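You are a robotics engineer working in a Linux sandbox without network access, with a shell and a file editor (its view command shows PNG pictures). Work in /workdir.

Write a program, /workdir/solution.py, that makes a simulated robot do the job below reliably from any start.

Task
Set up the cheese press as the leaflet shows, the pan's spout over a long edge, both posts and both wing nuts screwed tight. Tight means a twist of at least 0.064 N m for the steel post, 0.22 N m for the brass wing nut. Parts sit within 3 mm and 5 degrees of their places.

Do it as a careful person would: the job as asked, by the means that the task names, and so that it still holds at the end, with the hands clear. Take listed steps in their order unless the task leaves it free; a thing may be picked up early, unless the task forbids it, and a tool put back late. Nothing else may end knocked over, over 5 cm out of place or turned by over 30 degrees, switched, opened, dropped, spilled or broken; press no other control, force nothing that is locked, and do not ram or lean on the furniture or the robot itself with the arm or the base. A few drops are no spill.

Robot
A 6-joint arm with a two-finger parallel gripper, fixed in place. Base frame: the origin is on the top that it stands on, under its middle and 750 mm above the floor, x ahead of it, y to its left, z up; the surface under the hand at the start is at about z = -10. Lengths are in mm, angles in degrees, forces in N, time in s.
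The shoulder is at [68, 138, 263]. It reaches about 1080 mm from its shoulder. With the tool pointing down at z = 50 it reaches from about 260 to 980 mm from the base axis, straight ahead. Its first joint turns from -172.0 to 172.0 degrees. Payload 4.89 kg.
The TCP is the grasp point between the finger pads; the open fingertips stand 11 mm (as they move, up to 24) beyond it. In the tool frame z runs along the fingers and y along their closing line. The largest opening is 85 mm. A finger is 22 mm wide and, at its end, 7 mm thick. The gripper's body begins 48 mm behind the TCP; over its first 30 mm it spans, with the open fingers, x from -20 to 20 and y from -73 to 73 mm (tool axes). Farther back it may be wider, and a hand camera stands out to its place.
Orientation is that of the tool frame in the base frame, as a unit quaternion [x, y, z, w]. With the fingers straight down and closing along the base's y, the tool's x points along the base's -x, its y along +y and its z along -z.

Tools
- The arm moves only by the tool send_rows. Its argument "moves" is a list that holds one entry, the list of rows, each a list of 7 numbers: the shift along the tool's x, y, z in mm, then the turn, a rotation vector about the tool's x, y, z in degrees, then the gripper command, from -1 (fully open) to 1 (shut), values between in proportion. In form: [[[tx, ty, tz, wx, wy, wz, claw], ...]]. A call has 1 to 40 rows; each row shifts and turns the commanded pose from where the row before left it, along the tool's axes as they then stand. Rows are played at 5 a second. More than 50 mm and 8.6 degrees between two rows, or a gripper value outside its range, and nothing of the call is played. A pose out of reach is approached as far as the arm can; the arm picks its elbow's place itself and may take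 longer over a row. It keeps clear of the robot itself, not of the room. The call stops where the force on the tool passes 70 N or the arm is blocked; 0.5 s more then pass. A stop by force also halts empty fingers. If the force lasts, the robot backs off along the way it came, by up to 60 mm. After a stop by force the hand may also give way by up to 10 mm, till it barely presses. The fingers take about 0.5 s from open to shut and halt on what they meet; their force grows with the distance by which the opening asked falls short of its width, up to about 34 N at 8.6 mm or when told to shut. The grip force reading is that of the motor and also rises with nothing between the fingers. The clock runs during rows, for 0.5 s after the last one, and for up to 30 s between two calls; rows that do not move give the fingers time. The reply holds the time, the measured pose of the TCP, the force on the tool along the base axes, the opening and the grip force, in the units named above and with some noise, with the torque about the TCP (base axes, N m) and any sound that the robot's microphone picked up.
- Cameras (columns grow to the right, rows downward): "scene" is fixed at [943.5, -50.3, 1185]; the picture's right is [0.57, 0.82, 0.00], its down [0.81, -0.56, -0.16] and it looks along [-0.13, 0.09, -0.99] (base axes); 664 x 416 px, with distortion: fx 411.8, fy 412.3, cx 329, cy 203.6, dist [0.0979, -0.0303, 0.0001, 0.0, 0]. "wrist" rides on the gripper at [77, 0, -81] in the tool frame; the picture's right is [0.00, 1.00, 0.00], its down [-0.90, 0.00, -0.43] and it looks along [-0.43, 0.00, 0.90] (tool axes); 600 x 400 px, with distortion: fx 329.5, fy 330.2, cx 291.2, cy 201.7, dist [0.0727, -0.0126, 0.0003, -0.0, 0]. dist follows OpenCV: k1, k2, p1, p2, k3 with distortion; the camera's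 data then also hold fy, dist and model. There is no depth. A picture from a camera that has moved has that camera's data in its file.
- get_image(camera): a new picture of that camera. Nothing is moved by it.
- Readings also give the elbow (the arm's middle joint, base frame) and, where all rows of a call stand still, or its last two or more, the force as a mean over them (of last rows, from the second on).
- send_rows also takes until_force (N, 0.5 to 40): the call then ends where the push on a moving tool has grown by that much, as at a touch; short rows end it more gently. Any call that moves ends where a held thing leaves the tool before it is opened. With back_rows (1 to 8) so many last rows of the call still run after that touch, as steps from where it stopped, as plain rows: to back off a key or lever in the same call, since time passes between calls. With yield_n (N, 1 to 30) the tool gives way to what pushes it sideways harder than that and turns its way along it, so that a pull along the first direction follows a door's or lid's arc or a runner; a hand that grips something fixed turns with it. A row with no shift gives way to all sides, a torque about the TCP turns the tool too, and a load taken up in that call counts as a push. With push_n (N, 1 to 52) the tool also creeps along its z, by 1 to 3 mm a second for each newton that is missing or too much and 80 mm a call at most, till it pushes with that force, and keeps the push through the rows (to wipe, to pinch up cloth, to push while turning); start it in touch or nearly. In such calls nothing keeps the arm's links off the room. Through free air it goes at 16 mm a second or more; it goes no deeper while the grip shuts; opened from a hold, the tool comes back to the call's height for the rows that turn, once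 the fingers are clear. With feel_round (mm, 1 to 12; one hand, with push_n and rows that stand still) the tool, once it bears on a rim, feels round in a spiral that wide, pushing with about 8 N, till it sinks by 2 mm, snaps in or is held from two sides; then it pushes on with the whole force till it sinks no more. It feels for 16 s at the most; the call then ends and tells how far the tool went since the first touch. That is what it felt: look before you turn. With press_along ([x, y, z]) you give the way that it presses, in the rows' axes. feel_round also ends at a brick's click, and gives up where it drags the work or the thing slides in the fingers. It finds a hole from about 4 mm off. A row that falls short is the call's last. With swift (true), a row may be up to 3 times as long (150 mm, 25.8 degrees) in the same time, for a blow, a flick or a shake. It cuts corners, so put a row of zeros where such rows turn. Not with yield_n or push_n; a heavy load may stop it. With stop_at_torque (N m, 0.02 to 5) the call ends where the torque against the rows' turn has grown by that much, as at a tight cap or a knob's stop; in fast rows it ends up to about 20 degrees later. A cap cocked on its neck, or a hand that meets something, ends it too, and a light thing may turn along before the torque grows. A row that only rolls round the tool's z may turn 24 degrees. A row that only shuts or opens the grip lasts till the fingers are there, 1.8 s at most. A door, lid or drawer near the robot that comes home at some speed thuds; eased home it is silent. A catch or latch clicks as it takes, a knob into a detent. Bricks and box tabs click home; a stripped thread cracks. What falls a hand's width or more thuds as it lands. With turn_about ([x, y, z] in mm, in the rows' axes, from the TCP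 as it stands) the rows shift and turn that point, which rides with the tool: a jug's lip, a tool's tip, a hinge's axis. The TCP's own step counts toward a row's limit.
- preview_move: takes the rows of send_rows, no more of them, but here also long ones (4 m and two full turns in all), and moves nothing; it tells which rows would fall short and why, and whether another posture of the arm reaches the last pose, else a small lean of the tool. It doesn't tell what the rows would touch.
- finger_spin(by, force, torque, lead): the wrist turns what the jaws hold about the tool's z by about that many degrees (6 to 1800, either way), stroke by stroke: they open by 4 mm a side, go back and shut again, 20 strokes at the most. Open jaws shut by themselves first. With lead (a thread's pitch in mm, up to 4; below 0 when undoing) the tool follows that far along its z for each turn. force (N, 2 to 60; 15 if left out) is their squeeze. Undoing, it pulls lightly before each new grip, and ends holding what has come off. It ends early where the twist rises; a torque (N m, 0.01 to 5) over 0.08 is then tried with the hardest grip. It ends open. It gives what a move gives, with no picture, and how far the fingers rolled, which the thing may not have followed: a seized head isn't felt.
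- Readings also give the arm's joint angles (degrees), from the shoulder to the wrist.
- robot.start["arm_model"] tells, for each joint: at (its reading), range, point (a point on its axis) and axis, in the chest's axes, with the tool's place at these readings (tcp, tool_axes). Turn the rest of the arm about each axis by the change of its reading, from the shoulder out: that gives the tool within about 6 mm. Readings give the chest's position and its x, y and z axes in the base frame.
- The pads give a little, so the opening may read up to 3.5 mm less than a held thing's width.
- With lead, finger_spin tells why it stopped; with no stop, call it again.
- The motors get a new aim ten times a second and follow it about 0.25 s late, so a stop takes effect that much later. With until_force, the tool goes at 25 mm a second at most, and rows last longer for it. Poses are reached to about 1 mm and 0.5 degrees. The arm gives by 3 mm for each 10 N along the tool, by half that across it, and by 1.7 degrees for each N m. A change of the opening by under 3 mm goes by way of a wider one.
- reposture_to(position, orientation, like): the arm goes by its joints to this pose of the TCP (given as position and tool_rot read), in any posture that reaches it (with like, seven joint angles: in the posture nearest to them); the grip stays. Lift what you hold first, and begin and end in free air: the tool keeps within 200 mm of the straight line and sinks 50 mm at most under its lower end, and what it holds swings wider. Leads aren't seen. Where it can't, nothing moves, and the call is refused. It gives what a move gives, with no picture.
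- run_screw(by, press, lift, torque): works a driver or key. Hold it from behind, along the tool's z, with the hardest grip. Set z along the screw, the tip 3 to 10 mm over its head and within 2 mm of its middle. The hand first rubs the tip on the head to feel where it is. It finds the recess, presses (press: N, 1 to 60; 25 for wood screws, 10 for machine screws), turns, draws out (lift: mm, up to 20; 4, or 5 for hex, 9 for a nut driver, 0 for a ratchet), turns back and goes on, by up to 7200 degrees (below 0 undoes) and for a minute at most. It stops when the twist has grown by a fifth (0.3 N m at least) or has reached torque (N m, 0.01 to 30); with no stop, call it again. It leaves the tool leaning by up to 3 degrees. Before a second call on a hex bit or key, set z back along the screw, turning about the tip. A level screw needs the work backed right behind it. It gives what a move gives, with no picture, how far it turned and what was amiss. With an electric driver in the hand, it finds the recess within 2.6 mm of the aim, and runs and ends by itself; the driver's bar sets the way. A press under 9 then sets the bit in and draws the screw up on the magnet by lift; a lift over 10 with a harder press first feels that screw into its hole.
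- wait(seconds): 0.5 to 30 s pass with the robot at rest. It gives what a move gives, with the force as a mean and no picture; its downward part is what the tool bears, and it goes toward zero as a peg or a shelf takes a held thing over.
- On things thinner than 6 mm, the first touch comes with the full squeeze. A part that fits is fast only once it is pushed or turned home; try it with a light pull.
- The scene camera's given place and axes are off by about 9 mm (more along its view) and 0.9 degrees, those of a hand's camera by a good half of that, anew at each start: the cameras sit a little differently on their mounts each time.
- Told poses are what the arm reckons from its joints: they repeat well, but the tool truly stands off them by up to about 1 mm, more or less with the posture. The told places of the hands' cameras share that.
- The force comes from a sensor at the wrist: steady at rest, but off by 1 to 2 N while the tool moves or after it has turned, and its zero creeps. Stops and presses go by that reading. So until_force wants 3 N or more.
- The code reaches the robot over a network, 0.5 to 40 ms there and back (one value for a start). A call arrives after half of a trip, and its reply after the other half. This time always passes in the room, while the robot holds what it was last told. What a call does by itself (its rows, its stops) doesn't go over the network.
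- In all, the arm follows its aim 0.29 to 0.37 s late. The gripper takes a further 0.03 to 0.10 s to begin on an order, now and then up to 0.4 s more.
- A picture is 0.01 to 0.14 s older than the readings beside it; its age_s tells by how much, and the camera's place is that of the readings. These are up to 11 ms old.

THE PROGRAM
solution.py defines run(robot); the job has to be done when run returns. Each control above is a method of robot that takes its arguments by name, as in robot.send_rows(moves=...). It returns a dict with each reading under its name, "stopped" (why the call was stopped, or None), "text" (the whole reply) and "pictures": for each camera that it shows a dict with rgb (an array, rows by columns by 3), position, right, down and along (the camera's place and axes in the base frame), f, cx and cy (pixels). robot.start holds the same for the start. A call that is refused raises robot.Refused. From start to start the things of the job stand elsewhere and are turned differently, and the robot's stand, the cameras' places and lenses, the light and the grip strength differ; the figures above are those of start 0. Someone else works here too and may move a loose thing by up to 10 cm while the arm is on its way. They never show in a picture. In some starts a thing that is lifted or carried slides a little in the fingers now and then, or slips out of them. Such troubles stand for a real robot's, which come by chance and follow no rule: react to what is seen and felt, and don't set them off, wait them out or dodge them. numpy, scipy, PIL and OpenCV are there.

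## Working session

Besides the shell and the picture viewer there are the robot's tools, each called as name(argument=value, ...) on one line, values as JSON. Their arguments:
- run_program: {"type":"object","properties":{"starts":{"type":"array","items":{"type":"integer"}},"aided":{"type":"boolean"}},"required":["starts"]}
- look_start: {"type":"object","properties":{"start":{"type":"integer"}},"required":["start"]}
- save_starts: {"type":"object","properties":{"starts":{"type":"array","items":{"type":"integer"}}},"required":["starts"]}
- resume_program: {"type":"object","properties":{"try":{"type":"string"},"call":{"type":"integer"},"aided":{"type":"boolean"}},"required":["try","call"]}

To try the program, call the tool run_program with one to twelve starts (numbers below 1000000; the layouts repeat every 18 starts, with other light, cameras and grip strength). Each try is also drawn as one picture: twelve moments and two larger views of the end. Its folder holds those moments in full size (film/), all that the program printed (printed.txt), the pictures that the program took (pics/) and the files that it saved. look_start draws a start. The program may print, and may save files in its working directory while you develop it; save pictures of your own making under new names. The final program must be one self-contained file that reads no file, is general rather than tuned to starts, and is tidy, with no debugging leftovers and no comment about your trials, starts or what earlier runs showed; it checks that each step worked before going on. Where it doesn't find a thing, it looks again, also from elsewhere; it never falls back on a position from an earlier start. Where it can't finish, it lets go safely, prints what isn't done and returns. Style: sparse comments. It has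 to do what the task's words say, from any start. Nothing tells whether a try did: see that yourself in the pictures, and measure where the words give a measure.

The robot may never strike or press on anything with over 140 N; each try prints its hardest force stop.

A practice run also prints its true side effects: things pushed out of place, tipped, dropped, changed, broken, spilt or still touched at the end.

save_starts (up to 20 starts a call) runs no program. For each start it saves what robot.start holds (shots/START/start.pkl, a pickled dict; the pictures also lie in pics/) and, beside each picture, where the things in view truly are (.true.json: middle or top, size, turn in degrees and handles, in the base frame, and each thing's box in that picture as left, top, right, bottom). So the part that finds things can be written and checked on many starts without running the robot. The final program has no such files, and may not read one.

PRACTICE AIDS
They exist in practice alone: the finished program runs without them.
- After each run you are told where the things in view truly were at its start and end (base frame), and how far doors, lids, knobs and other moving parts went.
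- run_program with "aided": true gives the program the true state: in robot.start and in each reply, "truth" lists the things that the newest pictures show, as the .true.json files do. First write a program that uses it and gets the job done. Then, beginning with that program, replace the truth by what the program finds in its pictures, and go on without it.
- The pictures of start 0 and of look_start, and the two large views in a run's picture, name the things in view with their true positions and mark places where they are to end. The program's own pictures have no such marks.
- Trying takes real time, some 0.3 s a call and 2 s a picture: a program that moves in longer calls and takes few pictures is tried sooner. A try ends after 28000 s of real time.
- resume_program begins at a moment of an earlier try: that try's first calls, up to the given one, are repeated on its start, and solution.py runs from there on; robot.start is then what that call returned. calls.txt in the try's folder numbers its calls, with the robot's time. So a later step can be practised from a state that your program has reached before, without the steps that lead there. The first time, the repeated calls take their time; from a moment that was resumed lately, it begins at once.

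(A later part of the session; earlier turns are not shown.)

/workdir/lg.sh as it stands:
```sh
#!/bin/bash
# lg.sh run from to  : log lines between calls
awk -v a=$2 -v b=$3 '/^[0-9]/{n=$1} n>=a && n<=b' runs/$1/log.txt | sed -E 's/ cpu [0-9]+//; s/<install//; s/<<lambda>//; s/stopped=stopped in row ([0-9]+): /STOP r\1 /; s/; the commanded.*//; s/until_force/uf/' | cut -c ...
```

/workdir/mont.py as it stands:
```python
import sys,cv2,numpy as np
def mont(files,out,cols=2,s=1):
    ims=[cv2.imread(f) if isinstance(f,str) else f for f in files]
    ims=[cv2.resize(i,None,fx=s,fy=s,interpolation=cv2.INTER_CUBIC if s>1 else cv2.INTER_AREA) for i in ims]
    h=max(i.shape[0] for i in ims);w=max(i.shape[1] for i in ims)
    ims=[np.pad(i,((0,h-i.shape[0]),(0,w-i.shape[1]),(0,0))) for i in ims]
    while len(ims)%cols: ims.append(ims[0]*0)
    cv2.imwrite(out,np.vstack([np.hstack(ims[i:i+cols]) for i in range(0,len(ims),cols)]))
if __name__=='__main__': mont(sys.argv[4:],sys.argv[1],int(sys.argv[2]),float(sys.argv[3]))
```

```bash
cd /workdir; for p in "7 134 141" "12 251 258" "21 296 303" "21 334 341" "27 199 206" "27 494 501" "29 238 245"; do set -- $p; echo "== $1"; ./lg.sh 015_start$1 $2 $3 230; done
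```

```text
== 7
134 PIC wrist pick
  ## pinpoint pan 0.42/1.00 [ 329.2 -259.6    7.6] ERR [-0.6  0.4 -0.4] yaw 0.4 tilt 0
135 317.9 probe<pick uf=7 [267.1 -269.4 44.4] F [-0.3 0.2 -0.2] tz 0.0 o 20.0 j6 2.0 
136 319.1 probe<pick uf=7 [267.1 -271.3 39.6] F [0.2 -0.1 -0.2] tz 0.01 o 20.0 j6 1.7 
137 320.2 grip<take<pick [267.0 -271.2 39.8] F [0.18 0.09 0.74] tz 0.0 o 3.6 j6 1.8 
138 322.1 follow<pick [266.8 -271.3 68.7] F [0.4 0.1 -0.8] tz -0.01 o 0.0 j6 1.7 
  !! fitting the pan: it left the fingers
139 323.3 grip<let_go<retry [266.8 -271.4 68.7] F [0.25 0.03 -0.7] tz -0.01 o 10.0 j6 1.7 
140 324.2 follow<withdraw<let_go [266.9 -270.9 79.9] F [0.3 0.5 -0.3] tz -0.02 o 10.0 j6 1.7 
141 325.7 grip [266.9 -271.0 79.9] F [0.23 0.42 -0.45] tz 0.0 o 85.2 j6 1.7 
== 12
251 515.3 probe<pick uf=7 [903.8 172.4 46.2] F [0.4 -0.2 0.1] tz 0.02 o 50.4 j6 -42.2 
252 516.5 probe<pick uf=7 [905.3 171.6 39.7] F [0.0 -0.3 0.0] tz 0.0 o 50.4 j6 -42.3 
253 518.1 grip<take<pick [905.3 171.6 39.9] F [-0.62 -0.11 1.71] tz -0.02 o 35.9 j6 -42.3 
254 519.9 follow<pick [904.8 171.2 68.9] F [0.5 -0.1 -1.5] tz -0.03 o 35.9 j6 -42.3 
255 522.9 follow<go<place [900.5 168.8 264.6] F [-0.1 0.5 0.5] tz -0.03 o 0.0 j6 -42.5 STOP r13 the held thing left the tool
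  !! fitting the bar: it left the fingers
256 523.9 grip<let_go<retry [900.3 168.7 264.2] F [-0.1 0.02 -0.12] tz -0.03 o 9.9 j6 -42.5 
257 525.0 grip [900.3 168.7 264.2] F [-0.17 -0.09 0.07] tz -0.01 o 85.3 j6 -42.5 
258 528.8 follow<go<look [907.3 203.4 294.7] F [-2.1 -2.3 2.1] tz 0.09 o 85.3 j6 -112.2 
== 21
296 604.1 probe<pick uf=7 [745.2 186.6 35.9] F [-0.4 -0.2 0.1] tz 0.02 o 36.1 j6 -40.7 
297 605.4 probe<pick uf=7 [745.0 186.7 28.4] F [0.1 0.4 0.4] tz 0.01 o 36.1 j6 -40.8 
298 606.5 grip<take<pick [745.2 186.3 28.6] F [0.22 0.24 0.34] tz 0.0 o 19.6 j6 -40.9 
299 608.4 follow<pick [745.0 186.1 58.3] F [-0.2 -0.3 -1.2] tz -0.02 o 19.6 j6 -40.9 
300 612.1 follow<go<place [740.9 120.9 261.1] F [0.1 -0.4 0.1] tz -0.01 o 0.0 j6 -33.2 STOP r16 the held thing left the tool
  !! fitting the spring: it left the fingers
301 613.2 grip<let_go<retry [740.6 122.1 260.8] F [-0.03 -0.18 0.53] tz -0.01 o 10.1 j6 -33.4 
  ## choose spring -1 at [745.1 130.8  -1.9] lean 0 [-0.3 88.7 89.7]
302 615.0 grip<pick [740.6 122.0 260.8] F [-0.16 -0.33 0.46] tz 0.0 o 36.1 j6 -33.4 
303 617.4 follow<go<look [762.2 141.1 113.4] F [0.4 0.5 0.6] tz 0.01 o 36.1 j6 -28.6 
== 21
334 679.2 probe<pick uf=7 [744.0 186.3 35.2] F [0.1 -0.3 0.4] tz 0.0 o 36.4 j6 -25.7 
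335 680.5 probe<pick uf=7 [743.8 186.0 28.6] F [0.3 0.5 -0.3] tz 0.02 o 36.4 j6 -25.7 
336 681.6 grip<take<pick [743.8 185.9 28.9] F [0.14 0.29 -0.03] tz 0.01 o 20.4 j6 -25.6 
337 683.5 follow<pick [743.5 185.7 58.2] F [0.3 0.3 -0.9] tz -0.02 o 20.4 j6 -25.6 
338 688.2 follow<go<place [737.2 57.4 260.6] F [0.9 0.5 0.9] tz 0.01 o 0.0 j6 -4.1 STOP r18 the held thing left the tool
  !! fitting the spring: it left the fingers
339 689.3 grip<let_go<retry [737.2 57.5 260.5] F [0.97 0.33 0.92] tz 0.0 o 10.1 j6 -4.1 
340 690.6 grip [737.2 57.5 260.5] F [1.05 0.24 1.03] tz 0.01 o 85.1 j6 -4.1 
341 693.0 follow<go<look [763.9 186.2 278.0] F [1.4 0.8 0.3] tz 0.03 o 85.1 j6 3.6 
== 27
199 PIC wrist pick
  ## pinpoint pan 0.47/1.00 [ 360.7 -271.4    8.5] ERR [0.7 0.3 0.5] yaw 0.3 tilt 0
200 448.5 probe<pick uf=7 [299.6 -288.1 46.3] F [-0.2 0.3 0.0] tz -0.01 o 20.5 j6 2.0 
201 449.8 probe<pick uf=7 [300.1 -287.6 39.9] F [0.0 -0.2 0.1] tz 0.01 o 20.5 j6 1.3 
202 450.8 grip<take<pick [300.0 -287.5 39.9] F [0.03 -0.16 0.09] tz 0.0 o 3.5 j6 1.4 
203 452.6 follow<pick [299.7 -287.2 69.3] F [0.1 -0.2 -0.9] tz -0.02 o 0.0 j6 1.3 
  !! fitting the pan: it left the fingers
204 453.6 grip<let_go<retry [299.7 -287.2 69.3] F [-0.04 -0.03 -0.68] tz -0.01 o 10.0 j6 1.3 
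205 454.4 follow<withdraw<let_go [299.6 -286.6 80.7] F [0.1 -0.1 -0.6] tz -0.02 o 10.0 j6 1.3 
206 455.8 grip [299.6 -286.7 80.7] F [-0.08 -0.19 -0.72] tz -0.01 o 85.2 j6 1.3 
== 27
494 PIC wrist pick
  ## pinpoint nut 0.47/1.00 [842.2 345.2   8.5] ERR [0.2 1.2 0.5] yaw 0.0 tilt 0
495 1017.2 probe<pick uf=7 [842.8 344.8 40.0] F [0.2 0.0 -0.1] tz 0.0 o 36.0 j6 -18.1 
496 1018.5 probe<pick uf=7 [842.2 345.4 34.0] F [0.2 0.5 0.1] tz 0.01 o 36.0 j6 -18.5 
497 1019.5 grip<take<pick [842.2 345.4 34.1] F [-0.1 0.18 0.47] tz -0.01 o 18.8 j6 -18.5 
498 1021.8 follow<pick [841.7 345.4 63.7] F [0.1 0.2 -1.2] tz -0.03 o 0.0 j6 -18.5 STOP r6 the held thing left the tool
  !! fitting the nut: it left the fingers
499 1022.8 grip<let_go<retry [841.7 345.4 63.7] F [-0.07 0.14 -1.14] tz -0.02 o 10.0 j6 -18.5 
500 1024.2 follow<withdraw<let_go [842.0 345.4 80.7] F [0.0 0.0 -0.9] tz -0.03 o 10.0 j6 -18.5 
501 1025.6 grip [842.0 345.4 80.5] F [-0.05 -0.11 -0.82] tz -0.02 o 85.2 j6 -18.5 
== 29
238 PIC wrist pick
  ## pinpoint bar 0.79/1.00 [917.5 185.   15.6] ERR [-0.5 -0.  -0.4] yaw 0.0 tilt 0
239 514.8 probe<pick uf=7 [904.7 172.6 45.9] F [0.4 -0.4 0.3] tz 0.02 o 50.3 j6 -42.5 
240 516.1 probe<pick uf=7 [904.9 172.5 40.2] F [0.0 -0.2 -0.3] tz 0.0 o 50.3 j6 -42.5 
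241 517.9 grip<take<pick [905.0 172.5 40.4] F [-0.11 -0.06 0.01] tz -0.01 o 35.9 j6 -42.5 
242 520.3 follow<pick [904.6 172.2 69.2] F [0.4 0.1 -0.7] tz -0.03 o 0.0 j6 -42.5 STOP r6 the held thing left the tool
  !! fitting the bar: it left the fingers
243 521.4 grip<let_go<retry [904.6 172.2 69.1] F [0.31 0.22 -0.73] tz -0.03 o 10.0 j6 -42.5 
244 522.4 follow<withdraw<let_go [904.7 172.0 77.8] F [0.3 0.0 -0.6] tz -0.04 o 10.0 j6 -42.5 
245 523.7 grip [904.8 172.0 77.8] F [0.29 0.05 -0.72] tz -0.03 o 85.1 j6 -42.5 
```

View /workdir/runs/015_start27/film.png

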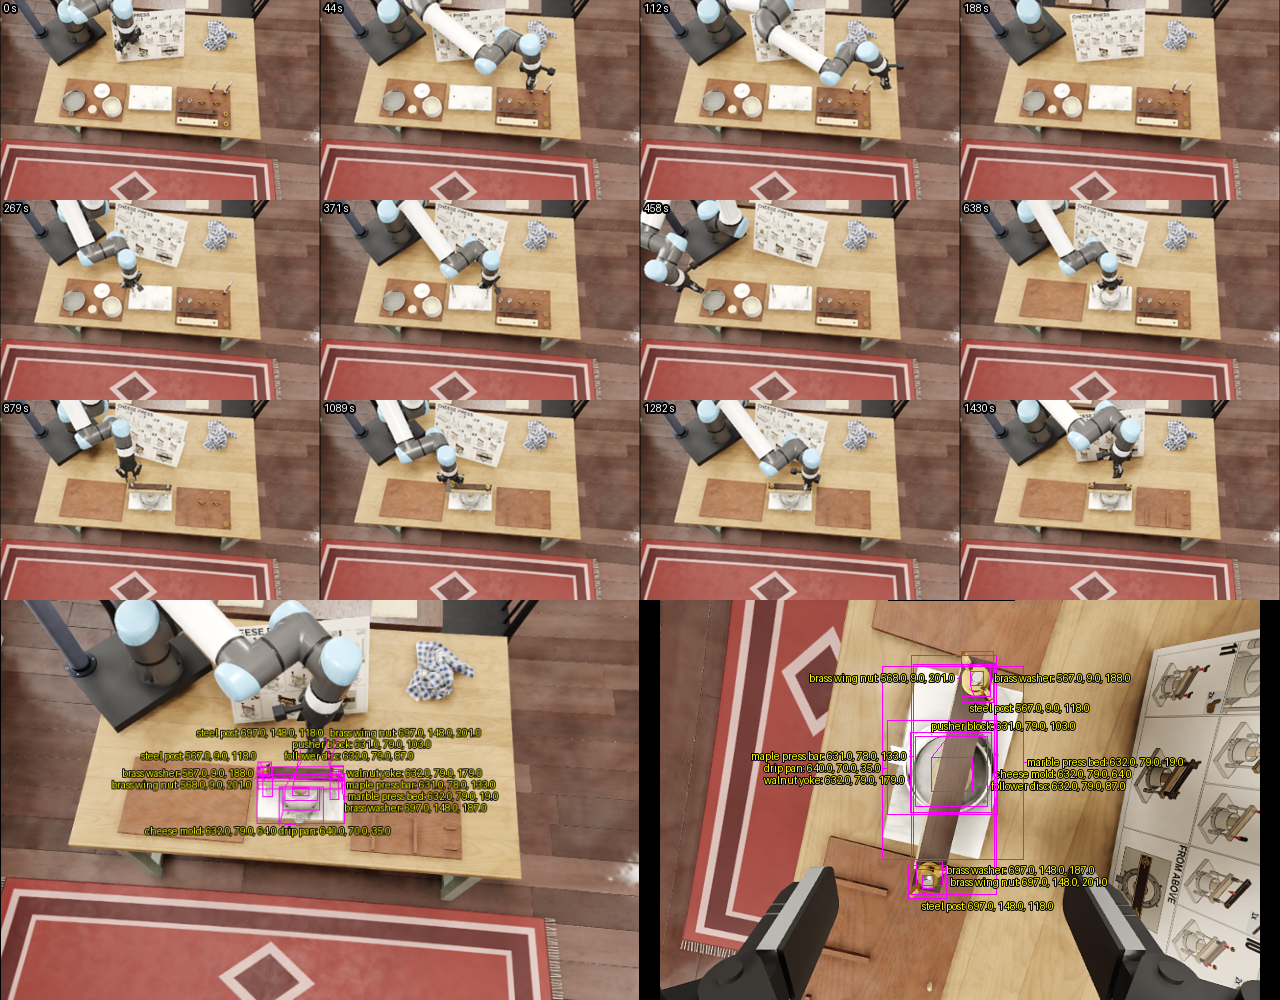

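```bash
cd /workdir && cat dist.py sh.py off.py; python3 dist.py 015_start7 015_start12 015_start21 015_start27 015_start29 015_start23 015_start26 2>&1 | cut -c1-170 | head -80
```

```text
# things whose true pose changes between pictures while not held
from off import *
for run in sys.argv[1:]:
    print(run); prev={}; recent=[]
    for f in sorted(glob.glob(f'runs/{run}/p[0-9]*.pkl')):
        o=pickle.load(open(f,'rb')); ld=o['state']['load']
        for t in o.get('truth',[]):
            k=NAMES.get(t['name'],t['name']); c=np.array([*t['centre'],t.get('yaw',0),t.get('tilt',0)])
            L=prev.setdefault(k,[])
            cnt=2 if k in('post','spring','washer','nut') else 1
            if all(norm(c[:3]-p[:3])>2.5 for p in L):
                if len(L)>=cnt and k!=ld and 'inspect' not in o['stack']: print(' ',f[-8:-4],k,c,'load',ld,o['stack'])
                L.append(c)
# sh.py run n1 n2 ... : pictures with the job's beliefs (green), load (red)
from off import *
run='runs/'+sys.argv[1]; ns=[int(a) for a in sys.argv[2:] if a.isdigit()]
ims=[]
for n in ns:
    o=pickle.load(open(f'{run}/p{n:04d}.pkl','rb')); st=o['state']
    v=load(run,Camera(st['mount']),[n])[0]
    items=[(k,P) for k,P,f in st['things'] if k!=st['load'] and norm(P[:3,3]-v.eye)<900] if 'raw' not in sys.argv else []
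    if st['load'] and 'raw' not in sys.argv: items.append((st['load'],v.carrier@st['held'],(0,0,255)))
    im=draw(v,items,2); cv2.putText(im,str(n),(10,40),0,1.2,(0,255,255),2); ims.append(im)
mont(ims,'v/a.png',min(len(ims),2 if len(ims)<5 else 3),0.5 if len(ims)<5 else 0.4)
import pickle, glob, time, sys, os
from m import *
from mont import mont
np.set_printoptions(precision=2, suppress=True, linewidth=200)
NAMES = {'marble press bed': 'bed', 'drip pan': 'pan', 'cheese mold': 'mold', 'follower disc': 'follower', 'pusher block': 'pusher',
         'maple press bar': 'bar', 'coil spring': 'spring', 'walnut yoke': 'yoke', 'brass washer': 'washer', 'steel post': 'post',
         'brass wing nut': 'nut', 'cheese press leaflet': 'leaflet'}
def truth(lst):
    out=[]
    for t in lst:
        k=NAMES.get(t['name'])
        if not k: continue
        P=shift(*t['centre'][:2],t['foot_top_z'][0])@turn(Z*t.get('yaw',0))
        if k=='pan': P=P@shift(0,11.5,0)
        out.append((k,P))
    return out
def mkview(o,cam,camera):
    p=dict(o['pictures'][cam])
    if p['rgb'].ndim<3: p['rgb']=cv2.imdecode(p['rgb'],1)
    if cam=='scene': return View(p,told_pose(p),Camera(np.eye(4)))
    last=o.get('last',o)
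    tool=told_pose(p)@inverse(MOUNT); tool[:3,3]=last['position']
    v=View(p,tool,camera,finger_boxes(last['opening'])); v.last=last
    return v
def load(run,camera=None,only=None):
    camera=camera or Camera(MOUNT); out=[]
    for f in sorted(glob.glob(run+'/p*.pkl'),key=lambda f:int(f.split('/p')[-1][:-4])):
        n=int(f.split('/p')[-1][:-4])
        if only is not None and n not in only: continue
        o=pickle.load(open(f,'rb'))
        for cam in o['pictures']:
            v=mkview(o,cam,camera); v.cam=cam; v.n=n; v.truth=truth(o.get('truth',[])); v.o=o; out.append(v)
    return out
def draw(v,items,s=2,others=()):
    im=cv2.resize(v.rgb[...,::-1],None,fx=s,fy=s,interpolation=cv2.INTER_CUBIC)
    for it in items:
        k,P=it[:2]; col=it[2] if len(it)>2 else (0,255,0)
        sh=SHAPES[k] if isinstance(k,str) else k
        e,_=v.visible(sh,P,others)
        if not len(e): continue
        for p in v.project(apply(P,e[:,:3])):
            cv2.circle(im,(int(((p[0]+.5)*s-.5)*16),int(((p[1]+.5)*s-.5)*16)),12,col,-1,cv2.LINE_AA,4)
    return im
def err(P,T,period=360): return np.array([*(P[:3,3]-T[:3,3]),wrap(heading(P)-heading(T),period)])
015_start7
  0143 pan [ 334. -268.   18.   38.    0.] load None ['look', 'views_of', 'hunt']
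015_start12
  0259 bar [916. 166.  24.  62.   0.] load None ['look', 'views_of', 'hunt']
  0539 nut [547.  35. 202.  48.   0.] load None ['screw_nut', 'tighten_nuts', 'retry']
  0596 nut [673. 177. 202.  48.   0.] load None ['screw_nut', 'tighten_nuts', 'retry']
015_start21
  0342 spring [751. 147.  14. -97. 180.] load None ['look', 'views_of', 'hunt']
  0548 nut [ 729. -133.  192.   87.    0.] load None ['screw_nut', 'tighten_nuts', 'retry']
  0605 nut [737.  57. 192. 103.   0.] load None ['screw_nut', 'tighten_nuts', 'retry']
015_start27
  0208 pan [ 365. -278.   18.   44.    0.] load None ['look', 'views_of', 'hunt']
  0462 nut [842. 344.  19.  33.   0.] load None ['pick', 'install', '<lambda>']
  0583 nut [567.   9. 202.  60.   0.] load None ['screw_nut', 'tighten_nuts', 'retry']
  0641 nut [697. 148. 202.  62.   0.] load None ['screw_nut', 'tighten_nuts', 'retry']
015_start29
  0554 nut [591. -12. 202.  47.   0.] load None ['screw_nut', 'tighten_nuts', 'retry']
  0611 nut [719. 128. 202.  48.   0.] load None ['screw_nut', 'tighten_nuts', 'retry']
015_start23
  0221 pusher [ 762. -310.   21.   94.    0.] load None ['pick', 'install', '<lambda>']
  0506 nut [ 715. -138.  192.  102.    0.] load None ['screw_nut', 'tighten_nuts', 'retry']
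  0560 nut [724.  52. 192. 102.   0.] load None ['screw_nut', 'tighten_nuts', 'retry']
015_start26
  0200 follower [ 467. -109.   25.   49.    0.] load None ['look', 'pick', 'install']
  0549 nut [586.  -4. 202.  47.   0.] load None ['screw_nut', 'tighten_nuts', 'retry']
  0607 nut [712. 137. 202.  63.   0.] load None ['screw_nut', 'tighten_nuts', 'retry']
```

```bash
cd /workdir && ./lg.sh 015_start7 378 396 200; echo; ./lg.sh 015_start1 12 49 200 | grep -v follow
```

```text
378 PIC wrist look<inspect
379 814.3 follow<go<look [560.9 15.5 306.6] F [1.5 -1.2 -0.2] tz -0.01 o 84.8 j6 -14.3 
380 PIC wrist look<inspect
  ## track_bed False 0.61/0.52 d [0.3 0.5] 0.07 ERR [-1.5 -0.8 -0.4] yaw -0.1 tilt 0
  ## inspect washer 0.74/0.85 off [0.3 0.4 0.2] ERR [-0.4 -0.6 -0.4] yaw -47.0 tilt 0
  ## choose washer 1 at [1030.   300.7   14.6] lean 35 [  5.7  31.9 -23.8]
381 816.2 grip<pick [560.8 15.4 306.7] F [1.55 -1.27 -0.13] tz 0.01 o 42.4 j6 -14.3 
382 821.7 follow<go<look [992.8 322.2 102.6] F [0.9 -0.2 0.1] tz -0.05 o 42.4 j6 41.8 
383 PIC wrist look<pick
  ## pinpoint washer 0.77/1.00 [1029.5  301.8   14.6] ERR [-2.5 -0.2 -0.4] yaw -45.0 tilt 0
384 825.8 follow<go<pick [997.5 279.9 81.0] F [2.7 -4.7 0.4] tz 0.45 o 42.4 j6 -24.8 
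385 PIC wrist pick
  ## pinpoint washer 0.43/1.00 [1029.5  301.8   14.6] ERR [-2.5 -0.2 -0.4] yaw -45.0 tilt 0
  !! fitting the washer: it is not where it was
386 827.2 grip<let_go<retry [997.5 280.0 81.0] F [3.3 -4.88 0.4] tz 0.5 o 52.4 j6 -24.8 
387 828.4 grip [997.5 279.9 80.9] F [3.26 -4.86 0.4] tz 0.49 o 85.2 j6 -24.8 
388 833.8 follow<go<look [961.8 318.4 286.8] F [6.5 -8.2 2.3] tz 0.38 o 85.2 j6 -153.2 
389 PIC wrist look<views_of<hunt
  ## scan ['washer [1030.1  301.    14.6] ERR [-1.9 -1.  -0.4] yaw']
  ## choose washer 1 at [1030.1  301.    14.6] lean 35 [  5.7  31.8 -23.8]
390 836.2 grip<pick [961.8 318.3 286.7] F [6.7 -8.48 2.11] tz 0.41 o 41.6 j6 -153.2 
391 838.6 follow<go<look [979.4 314.6 96.6] F [5.9 -8.4 2.5] tz 0.39 o 41.6 j6 -153.6 
392 PIC wrist look<pick
  ## pinpoint washer 0.92/1.00 [1030.8  301.2   14.6] ERR [-1.2 -0.8 -0.4] yaw -45.0 tilt 0
393 844.1 follow<go<pick [999.3 279.5 81.1] F [3.0 -4.8 0.3] tz 0.47 o 41.6 j6 -24.5 
394 PIC wrist pick
  ## pinpoint washer 0.29/1.00 [1030.8  301.2   14.6] ERR [-1.2 -0.8 -0.4] yaw -45.0 tilt 0
  !! fitting the washer: it is not where it was
395 845.6 grip<let_go<retry [999.1 279.6 81.0] F [3.03 -4.59 0.54] tz 0.45 o 51.6 j6 -24.5 
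396 846.7 grip [999.2 279.6 80.9] F [3.23 -4.76 0.63] tz 0.46 o 85.2 j6 -24.5 

13 PIC wrist look<measure_bed<assemble
  ## measure_bed [622.5  95.   -0.2] ERR [ 0.5  1.  -0.2] yaw 0.0 tilt 0 mount [-2.4  0.7 -0. ]
15 PIC wrist look<views_of<hunt
  ## scan ['bar [918.7 185.1  15.8] ERR [ 0.7  0.1 -0.2] yaw', 'yoke [873.2 230.2  15.8] ERR [ 0.2  0.2 -0.2] yaw', 'washer [990.5 344.6  14.8] ERR [ 1.5  0.6 -0.2] yaw', 'washer [1033.1  301.9   14.8
17 PIC wrist look<views_of<hunt
  ## scan []
19 PIC wrist look<views_of<hunt
  ## scan []
21 PIC wrist look<views_of<hunt
23 PIC wrist look<views_of<hunt
  ## scan []
25 PIC wrist look<views_of<hunt
  ## scan []
27 PIC wrist look<views_of<hunt
  ## scan []
29 PIC wrist look<views_of<hunt
  ## scan []
31 PIC wrist look<views_of<hunt
  ## scan []
33 PIC wrist look<views_of<hunt
  ## scan []
35 PIC wrist look<views_of<hunt
  ## scan []
37 PIC wrist look<views_of<hunt
  ## scan []
39 PIC wrist look<views_of<hunt
  ## scan []
41 PIC wrist look<views_of<hunt
  ## scan []
43 PIC wrist look<views_of<hunt
  ## scan []
45 PIC wrist look<views_of<hunt
  ## scan []
47 PIC wrist look<views_of<hunt
  ## scan []
49 PIC wrist look<views_of<hunt
  ## scan []
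  !! Stopped: not found: pan
```

```bash
cd /workdir && python3 sh.py 015_start7 383 385 392 394 && cp v/a.png v/b.png && python3 sh.py 015_start1 15 17 19 21 && ./lg.sh 015_start1 21 22 900; ./lg.sh 015_start1 15 17 1200;  grep -h measure_bed runs/015_start*/log.txt | grep '##'
```

```text
21 PIC wrist look<views_of<hunt
  ## scan ['mold [ 522.5 -117.1    7.8] ERR [ 0.5 -0.1 -0.2] yaw', 'follower [390.  -99.6   7.8] ERR [ 1.   0.4 -0.2] yaw', 'pusher [ 462.4 -210.2    7.8] ERR [ 0.4  0.8 -0.2] yaw']
22 91.4 follow<go<look [551.8 200.8 349.7] F [-2.0 0.8 -0.8] tz 0.05 o 85.2 j6 -19.2 
15 PIC wrist look<views_of<hunt
  ## scan ['bar [918.7 185.1  15.8] ERR [ 0.7  0.1 -0.2] yaw', 'yoke [873.2 230.2  15.8] ERR [ 0.2  0.2 -0.2] yaw', 'washer [990.5 344.6  14.8] ERR [ 1.5  0.6 -0.2] yaw', 'washer [1033.1  301.9   14.8] ERR [ 1.1 -0.1 -0.2] yaw', 'nut [909.4 350.5   7.8] ERR [ 0.4  0.5 -0.2] yaw', 'nut [848.8 289.8   7.8] ERR [-0.2 -0.2 -0.2] yaw', 'post [840.5 376.3   7.8] ERR [ 0.5  0.3 -0.2] yaw', 'post [897.  433.    7.8] ERR [-0.   0.  -0.2] yaw', 'spring [760.3 201.2   7.8] ERR [ 0.3  0.2 -0.2] yaw', 'spring [799.2 240.1   7.8] ERR [ 0.2  0.1 -0.2] yaw']
16 60.2 follow<go<look [877.3 383.5 349.6] F [4.8 -1.3 0.8] tz 0.2 o 85.2 j6 165.9 
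17 PIC wrist look<views_of<hunt
  ## scan []
  ## measure_bed [622.5  95.   -0.2] ERR [ 0.5  1.  -0.2] yaw 0.0 tilt 0 mount [-2.4  0.7 -0. ] cpu 15
  ## measure_bed [610.2 105.7  -0.4] ERR [-0.8 -0.3 -0.4] yaw 0.3 tilt 0 mount [ 3.8 -2.8  5.6] cpu 15
  ## measure_bed [734.2 -49.8 -10.2] ERR [-0.8  0.2 -0.2] yaw -0.1 tilt 0 mount [-2.   2.7  2.8] cpu 14
  ## measure_bed [733.3 -37.4  -9.9] ERR [0.3 1.6 0.1] yaw -0.4 tilt 0 mount [-0.7 -0.4 -8.7] cpu 14
  ## measure_bed [746.9 -48.5  -9.4] ERR [ 0.9 -0.5  0.6] yaw 0.4 tilt 0 mount [-0.6  2.1 -8.6] cpu 14
  ## measure_bed [720.3 -42.8  -9. ] ERR [1.3 0.2 1. ] yaw 0.2 tilt 0 mount [-1.2 -4.4 -3.3] cpu 11
  ## measure_bed [648.3  66.1   0.2] ERR [-0.7  0.1  0.2] yaw 0.2 tilt 0 mount [-2.7  0.3 -6.5] cpu 12
  ## measure_bed [632.8  79.2   0.5] ERR [0.8 1.2 0.5] yaw 0.0 tilt 0 mount [-0.5 -1.1 -8.5] cpu 16
  ## measure_bed [655.7  57.9  -0.4] ERR [-0.3  0.9 -0.4] yaw -0.3 tilt 0 mount [2.7 1.  5.3] cpu 16
  ## measure_bed [612.1 111.   -0.2] ERR [ 0.1 -0.  -0.2] yaw -0.4 tilt 0 mount [-4.4 -0.2 -4.7] cpu 14
  ## measure_bed [626.6  81.1  -0.2] ERR [ 0.6  0.1 -0.2] yaw 0.1 tilt 0 mount [-0.5  2.7 -0.9] cpu 12
  ## measure_bed [629.7  83.2  -0.4] ERR [-1.3  0.2 -0.4] yaw -0.1 tilt 0 mount [ 1.9  0.9 -3.4] cpu 11
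```

View /workdir/v/b.png

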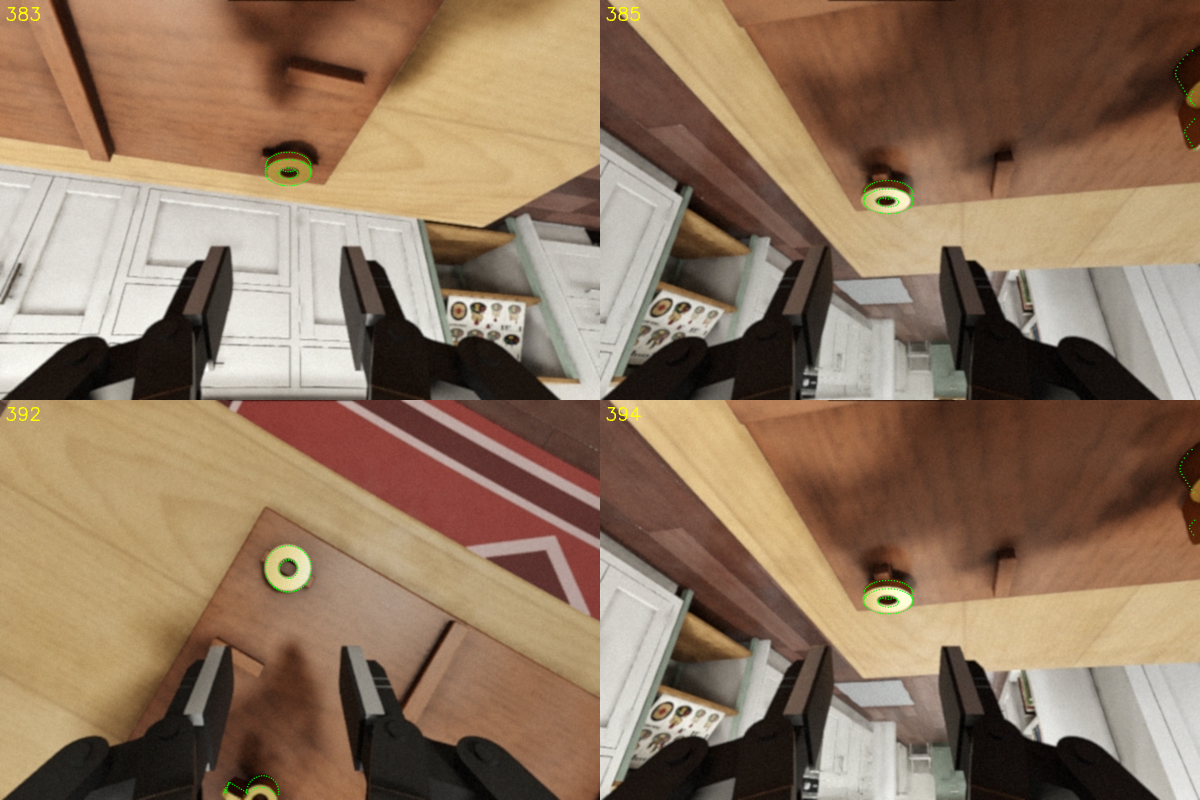

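View /workdir/v/a.png

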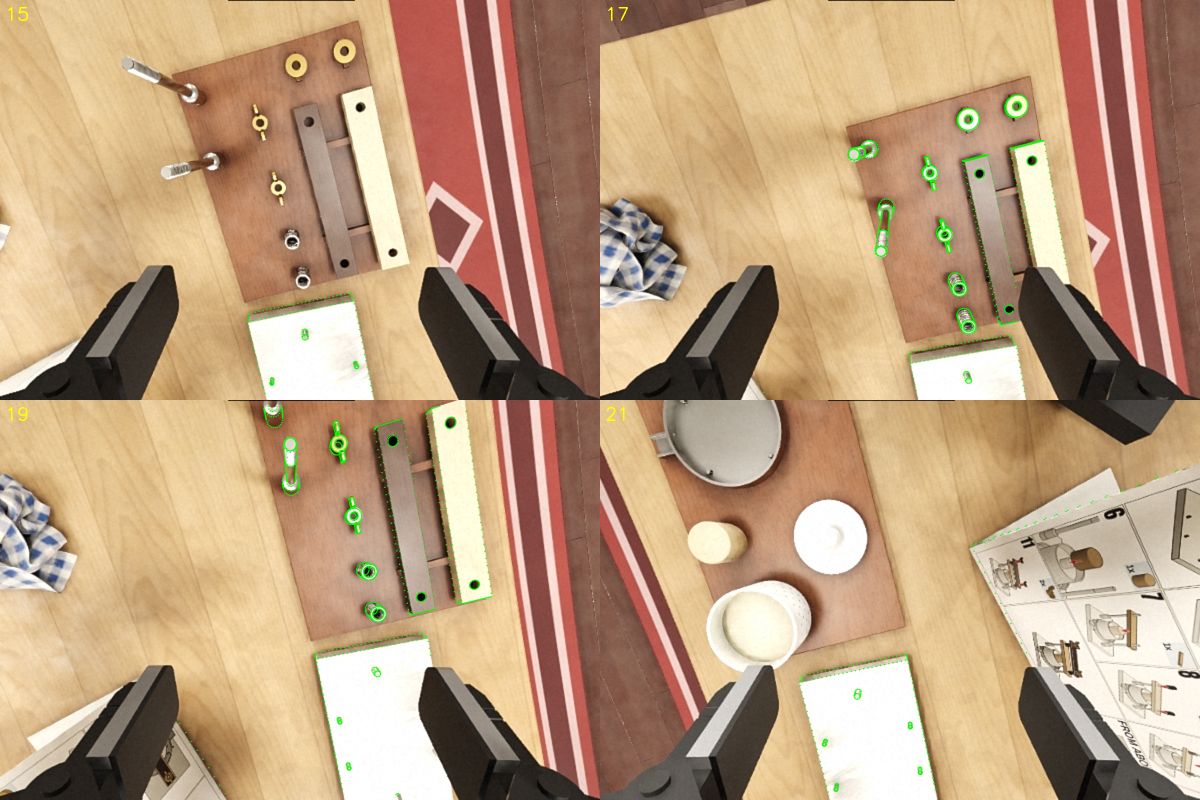

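```bash
cd /workdir && for s in 2 27; do echo "== $s"; grep -n "holds_twist\|wrench" runs/015_start$s/log.txt | grep "twist<holds\|twist<idle" | sed -E 's/^[0-9]+:([0-9]+) [0-9.]+ ([a-z_<]+) .* tz ([-0-9.]+) o ([0-9.]+).*/\1:\3/' | tr '\n' ' '; echo; done; ./lg.sh 015_start2 585 642 150 | grep -v "##" | sed -E 's/\[[-0-9. ]+ ([-0-9.]+)\] F/z \1 F/'
```

```text
== 2
61:0.04 62:0.05 63:0.06 66:0.07 68:0.07 70:0.08 78:-0.03 79:-0.01 80:0.01 83:0.33 85:0.24 135:0.04 136:0.03 137:0.04 140:0.13 
== 27
89:-0.08 90:-0.07 91:-0.08 94:-0.08 96:-0.07 98:-0.07 100:-0.04 102:-0.02 104:-0.02 106:-0.02 108:-0.03 110:-0.07 112:-0.03 114:-0.07 116:-0.06 166:-0.04 167:-0.04 168:-0.04 171:0.0 173:0.02 175:0.02 177:-0.01 179:-0.01 181:-0.04 183:-0.03 185:-0.04 187:-0.05 
585 1141.6 roll<screw_nut<tighten_nuts z 207.4 F [0.4 -0.3 0.3] tz -0.01 o 58.1 j6 -79.1 
586 1142.4 roll<idle_twist<screw_nut z 207.3 F [-0.1 0.3 0.1] tz -0.01 o 58.1 j6 -78.6 
587 1143.4 twist<idle_twist<screw_nut seconds=0.5 z 207.3 F [0.05 0.1 0.2] tz -0.01 o 58.1 j6 -78.6 
588 1144.5 twist<idle_twist<screw_nut seconds=0.5 z 207.3 F [0.03 0.07 0.22] tz -0.02 o 58.1 j6 -78.6 
589 1146.3 grip<screw_nut<tighten_nuts z 207.4 F [2.17 0.09 1.04] tz 0.01 o 18.5 j6 -78.7 
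590 1156.2 roll<turn_until<screw_nut stop_at_torque=0.22399999999999998 z 206.9 F [3.5 10.7 -3.6] tz 0.14 o 18.7 j6 38.9 
591 1161.0 roll<turn_until<screw_nut stop_at_torque=0.22399999999999998 z 206.9 F [4.5 5.8 -1.7] tz 0.14 o 19.1 j6 101.2 
592 1162.0 twist<turn_until<screw_nut seconds=0.5 z 206.8 F [4.23 5.63 -1.79] tz 0.12 o 19.1 j6 101.2 
593 1163.4 grip<screw_nut<tighten_nuts z 206.8 F [-0.48 4.71 -1.78] tz 0.03 o 58.3 j6 101.2 
594 1165.8 roll<screw_nut<tighten_nuts z 206.7 F [0.3 -9.9 3.7] tz -0.08 o 58.3 j6 -79.0 
595 1166.6 roll<idle_twist<screw_nut z 206.6 F [0.3 -9.6 3.2] tz -0.08 o 58.3 j6 -78.5 
596 1167.6 twist<idle_twist<screw_nut seconds=0.5 z 206.7 F [0.21 -9.68 3.17] tz -0.07 o 58.3 j6 -78.5 
597 1168.6 twist<idle_twist<screw_nut seconds=0.5 z 206.6 F [0.31 -9.72 3.15] tz -0.08 o 58.3 j6 -78.5 
598 1169.8 grip<screw_nut<tighten_nuts z 207.1 F [2.42 -10.21 3.49] tz -0.05 o 18.7 j6 -78.6 
599 1174.5 roll<turn_until<screw_nut stop_at_torque=0.22399999999999998 z 207.0 F [0.5 2.4 -1.3] tz 0.2 o 19.1 j6 -40.7 STOP r15 the torque
600 1175.5 twist<turn_until<screw_nut seconds=0.5 z 207.0 F [0.33 2.05 -1.2] tz 0.19 o 19.1 j6 -40.7 
601 1176.3 roll<turn_until<screw_nut z 207.0 F [0.2 2.8 -1.0] tz 0.28 o 19.1 j6 -40.7 
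602 1177.3 twist<turn_until<screw_nut seconds=0.5 z 207.0 F [0.16 2.67 -1.12] tz 0.28 o 19.1 j6 -40.6 
603 1178.4 grip<screw_nut<tighten_nuts z 206.9 F [-0.09 2.95 -1.34] tz 0.03 o 58.7 j6 -40.1 
604 1180.0 follow<withdraw<screw_nut z 250.3 F [-0.4 3.2 -1.4] tz 0.01 o 58.7 j6 -40.1 
605 1182.2 follow<go<screw_nut z 252.7 F [0.3 0.4 -0.3] tz 0.0 o 58.7 j6 -95.0 
606 PIC wrist screw_nut<tighten_nuts<retry
607 1183.4 follow<go<screw_nut z 247.1 F [0.0 -0.2 0.1] tz 0.01 o 58.7 j6 -95.3 
608 1185.9 probe<screw_nut<tighten_nuts uf=7 z 206.2 F [0.1 0.2 -0.5] tz 0.0 o 58.7 j6 -95.4 
609 1186.7 roll<screw_nut<tighten_nuts z 206.2 F [-0.4 -0.3 0.5] tz -0.01 o 58.7 j6 -95.0 
610 1187.5 roll<idle_twist<screw_nut z 206.2 F [-0.2 0.3 0.1] tz 0.0 o 58.7 j6 -94.5 
611 1188.5 twist<idle_twist<screw_nut seconds=0.5 z 206.2 F [-0.1 0.14 -0.01] tz 0.0 o 58.7 j6 -94.5 
612 1189.5 twist<idle_twist<screw_nut seconds=0.5 z 206.2 F [-0.11 0.08 -0.17] tz -0.01 o 58.7 j6 -94.5 
613 1190.8 grip<screw_nut<tighten_nuts z 206.4 F [0.6 0.22 -0.04] tz -0.01 o 18.7 j6 -94.5 
614 1203.0 roll<turn_until<screw_nut stop_at_torque=0.22399999999999998 z 206.1 F [-0.5 10.6 -4.0] tz 0.17 o 19.1 j6 23.3 
615 1205.3 roll<turn_until<screw_nut stop_at_torque=0.22399999999999998 z 206.0 F [-0.2 1.2 -0.5] tz 0.23 o 19.6 j6 44.6 STOP r10 the tor
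616 1206.3 twist<turn_until<screw_nut seconds=0.5 z 206.0 F [-0.27 1.16 -0.57] tz 0.21 o 19.6 j6 44.5 
617 1207.2 roll<turn_until<screw_nut z 206.0 F [-0.1 1.4 -0.8] tz 0.27 o 19.6 j6 44.6 
618 1208.2 twist<turn_until<screw_nut seconds=0.5 z 206.0 F [-0.26 1.34 -0.64] tz 0.26 o 19.6 j6 44.6 
619 1209.0 roll<turn_until<screw_nut z 206.0 F [-0.4 1.2 -0.3] tz 0.4 o 19.6 j6 44.9 
620 1210.0 twist<turn_until<screw_nut seconds=0.5 z 206.0 F [-0.48 1.2 -0.51] tz 0.39 o 19.6 j6 44.9 
621 1211.2 grip<screw_nut<tighten_nuts z 205.9 F [-0.42 1.64 -0.56] tz 0.01 o 57.6 j6 45.9 
622 1213.1 follow<withdraw<screw_nut z 251.8 F [0.1 1.5 -1.0] tz -0.01 o 57.6 j6 45.9 
623 1217.7 follow<go<screw_nut z 251.5 F [0.7 -9.8 3.7] tz -0.06 o 57.6 j6 -71.3 
624 PIC wrist screw_nut<tighten_nuts<retry
625 1218.8 follow<go<screw_nut z 246.7 F [0.5 -9.9 3.9] tz -0.07 o 57.6 j6 -71.3 
626 1221.3 probe<screw_nut<tighten_nuts uf=7 z 205.9 F [0.1 0.1 -0.4] tz 0.0 o 57.6 j6 -71.2 
627 1222.1 probe<settle<screw_nut uf=8 z 205.9 F [0.2 -0.4 0.2] tz 0.0 o 57.6 j6 -70.9 
628 1223.0 probe<settle<screw_nut uf=8 z 206.5 F [0.5 0.3 -0.3] tz -0.02 o 57.6 j6 -71.1 
629 1223.8 roll<screw_nut<tighten_nuts z 206.6 F [0.0 0.0 -0.3] tz -0.02 o 57.6 j6 -71.1 
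630 1224.6 roll<idle_twist<screw_nut z 206.6 F [0.0 -0.3 -0.4] tz -0.01 o 57.6 j6 -70.6 
631 1225.6 twist<idle_twist<screw_nut seconds=0.5 z 206.6 F [-0.19 -0.13 -0.32] tz -0.01 o 57.6 j6 -70.6 
632 1226.6 twist<idle_twist<screw_nut seconds=0.5 z 206.6 F [-0.11 -0.16 -0.36] tz 0.0 o 57.6 j6 -70.6 
633 1227.7 grip<screw_nut<tighten_nuts z 206.9 F [0.68 -0.24 0.02] tz -0.02 o 18.7 j6 -70.6 
634 1231.0 roll<turn_until<screw_nut stop_at_torque=0.22399999999999998 z 206.8 F [-0.7 2.0 -0.8] tz 0.17 o 19.1 j6 -40.5 STOP r13 the torq
635 1232.0 twist<turn_until<screw_nut seconds=0.5 z 206.8 F [-0.74 2.08 -0.58] tz 0.17 o 19.1 j6 -40.6 
636 1232.8 roll<turn_until<screw_nut z 206.8 F [-0.9 2.5 -0.8] tz 0.35 o 19.1 j6 -40.2 
637 1233.8 twist<turn_until<screw_nut seconds=0.5 z 206.8 F [-0.68 2.24 -0.67] tz 0.36 o 19.6 j6 -40.1 
638 1235.1 grip<screw_nut<tighten_nuts z 206.7 F [-0.35 2.39 -0.64] tz 0.02 o 57.6 j6 -39.6 
639 1236.7 follow<withdraw<screw_nut z 251.0 F [-0.6 2.7 -1.6] tz 0.01 o 57.6 j6 -39.6 
640 1237.8 grip<assemble z 250.9 F [-0.33 2.56 -1.07] tz 0.01 o 85.1 j6 -39.6 
641 1240.0 follow<go<look z 388.6 F [0.3 3.2 -0.6] tz 0.1 o 85.1 j6 -40.4 
642 PIC wrist look<assemble
  !! done
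```

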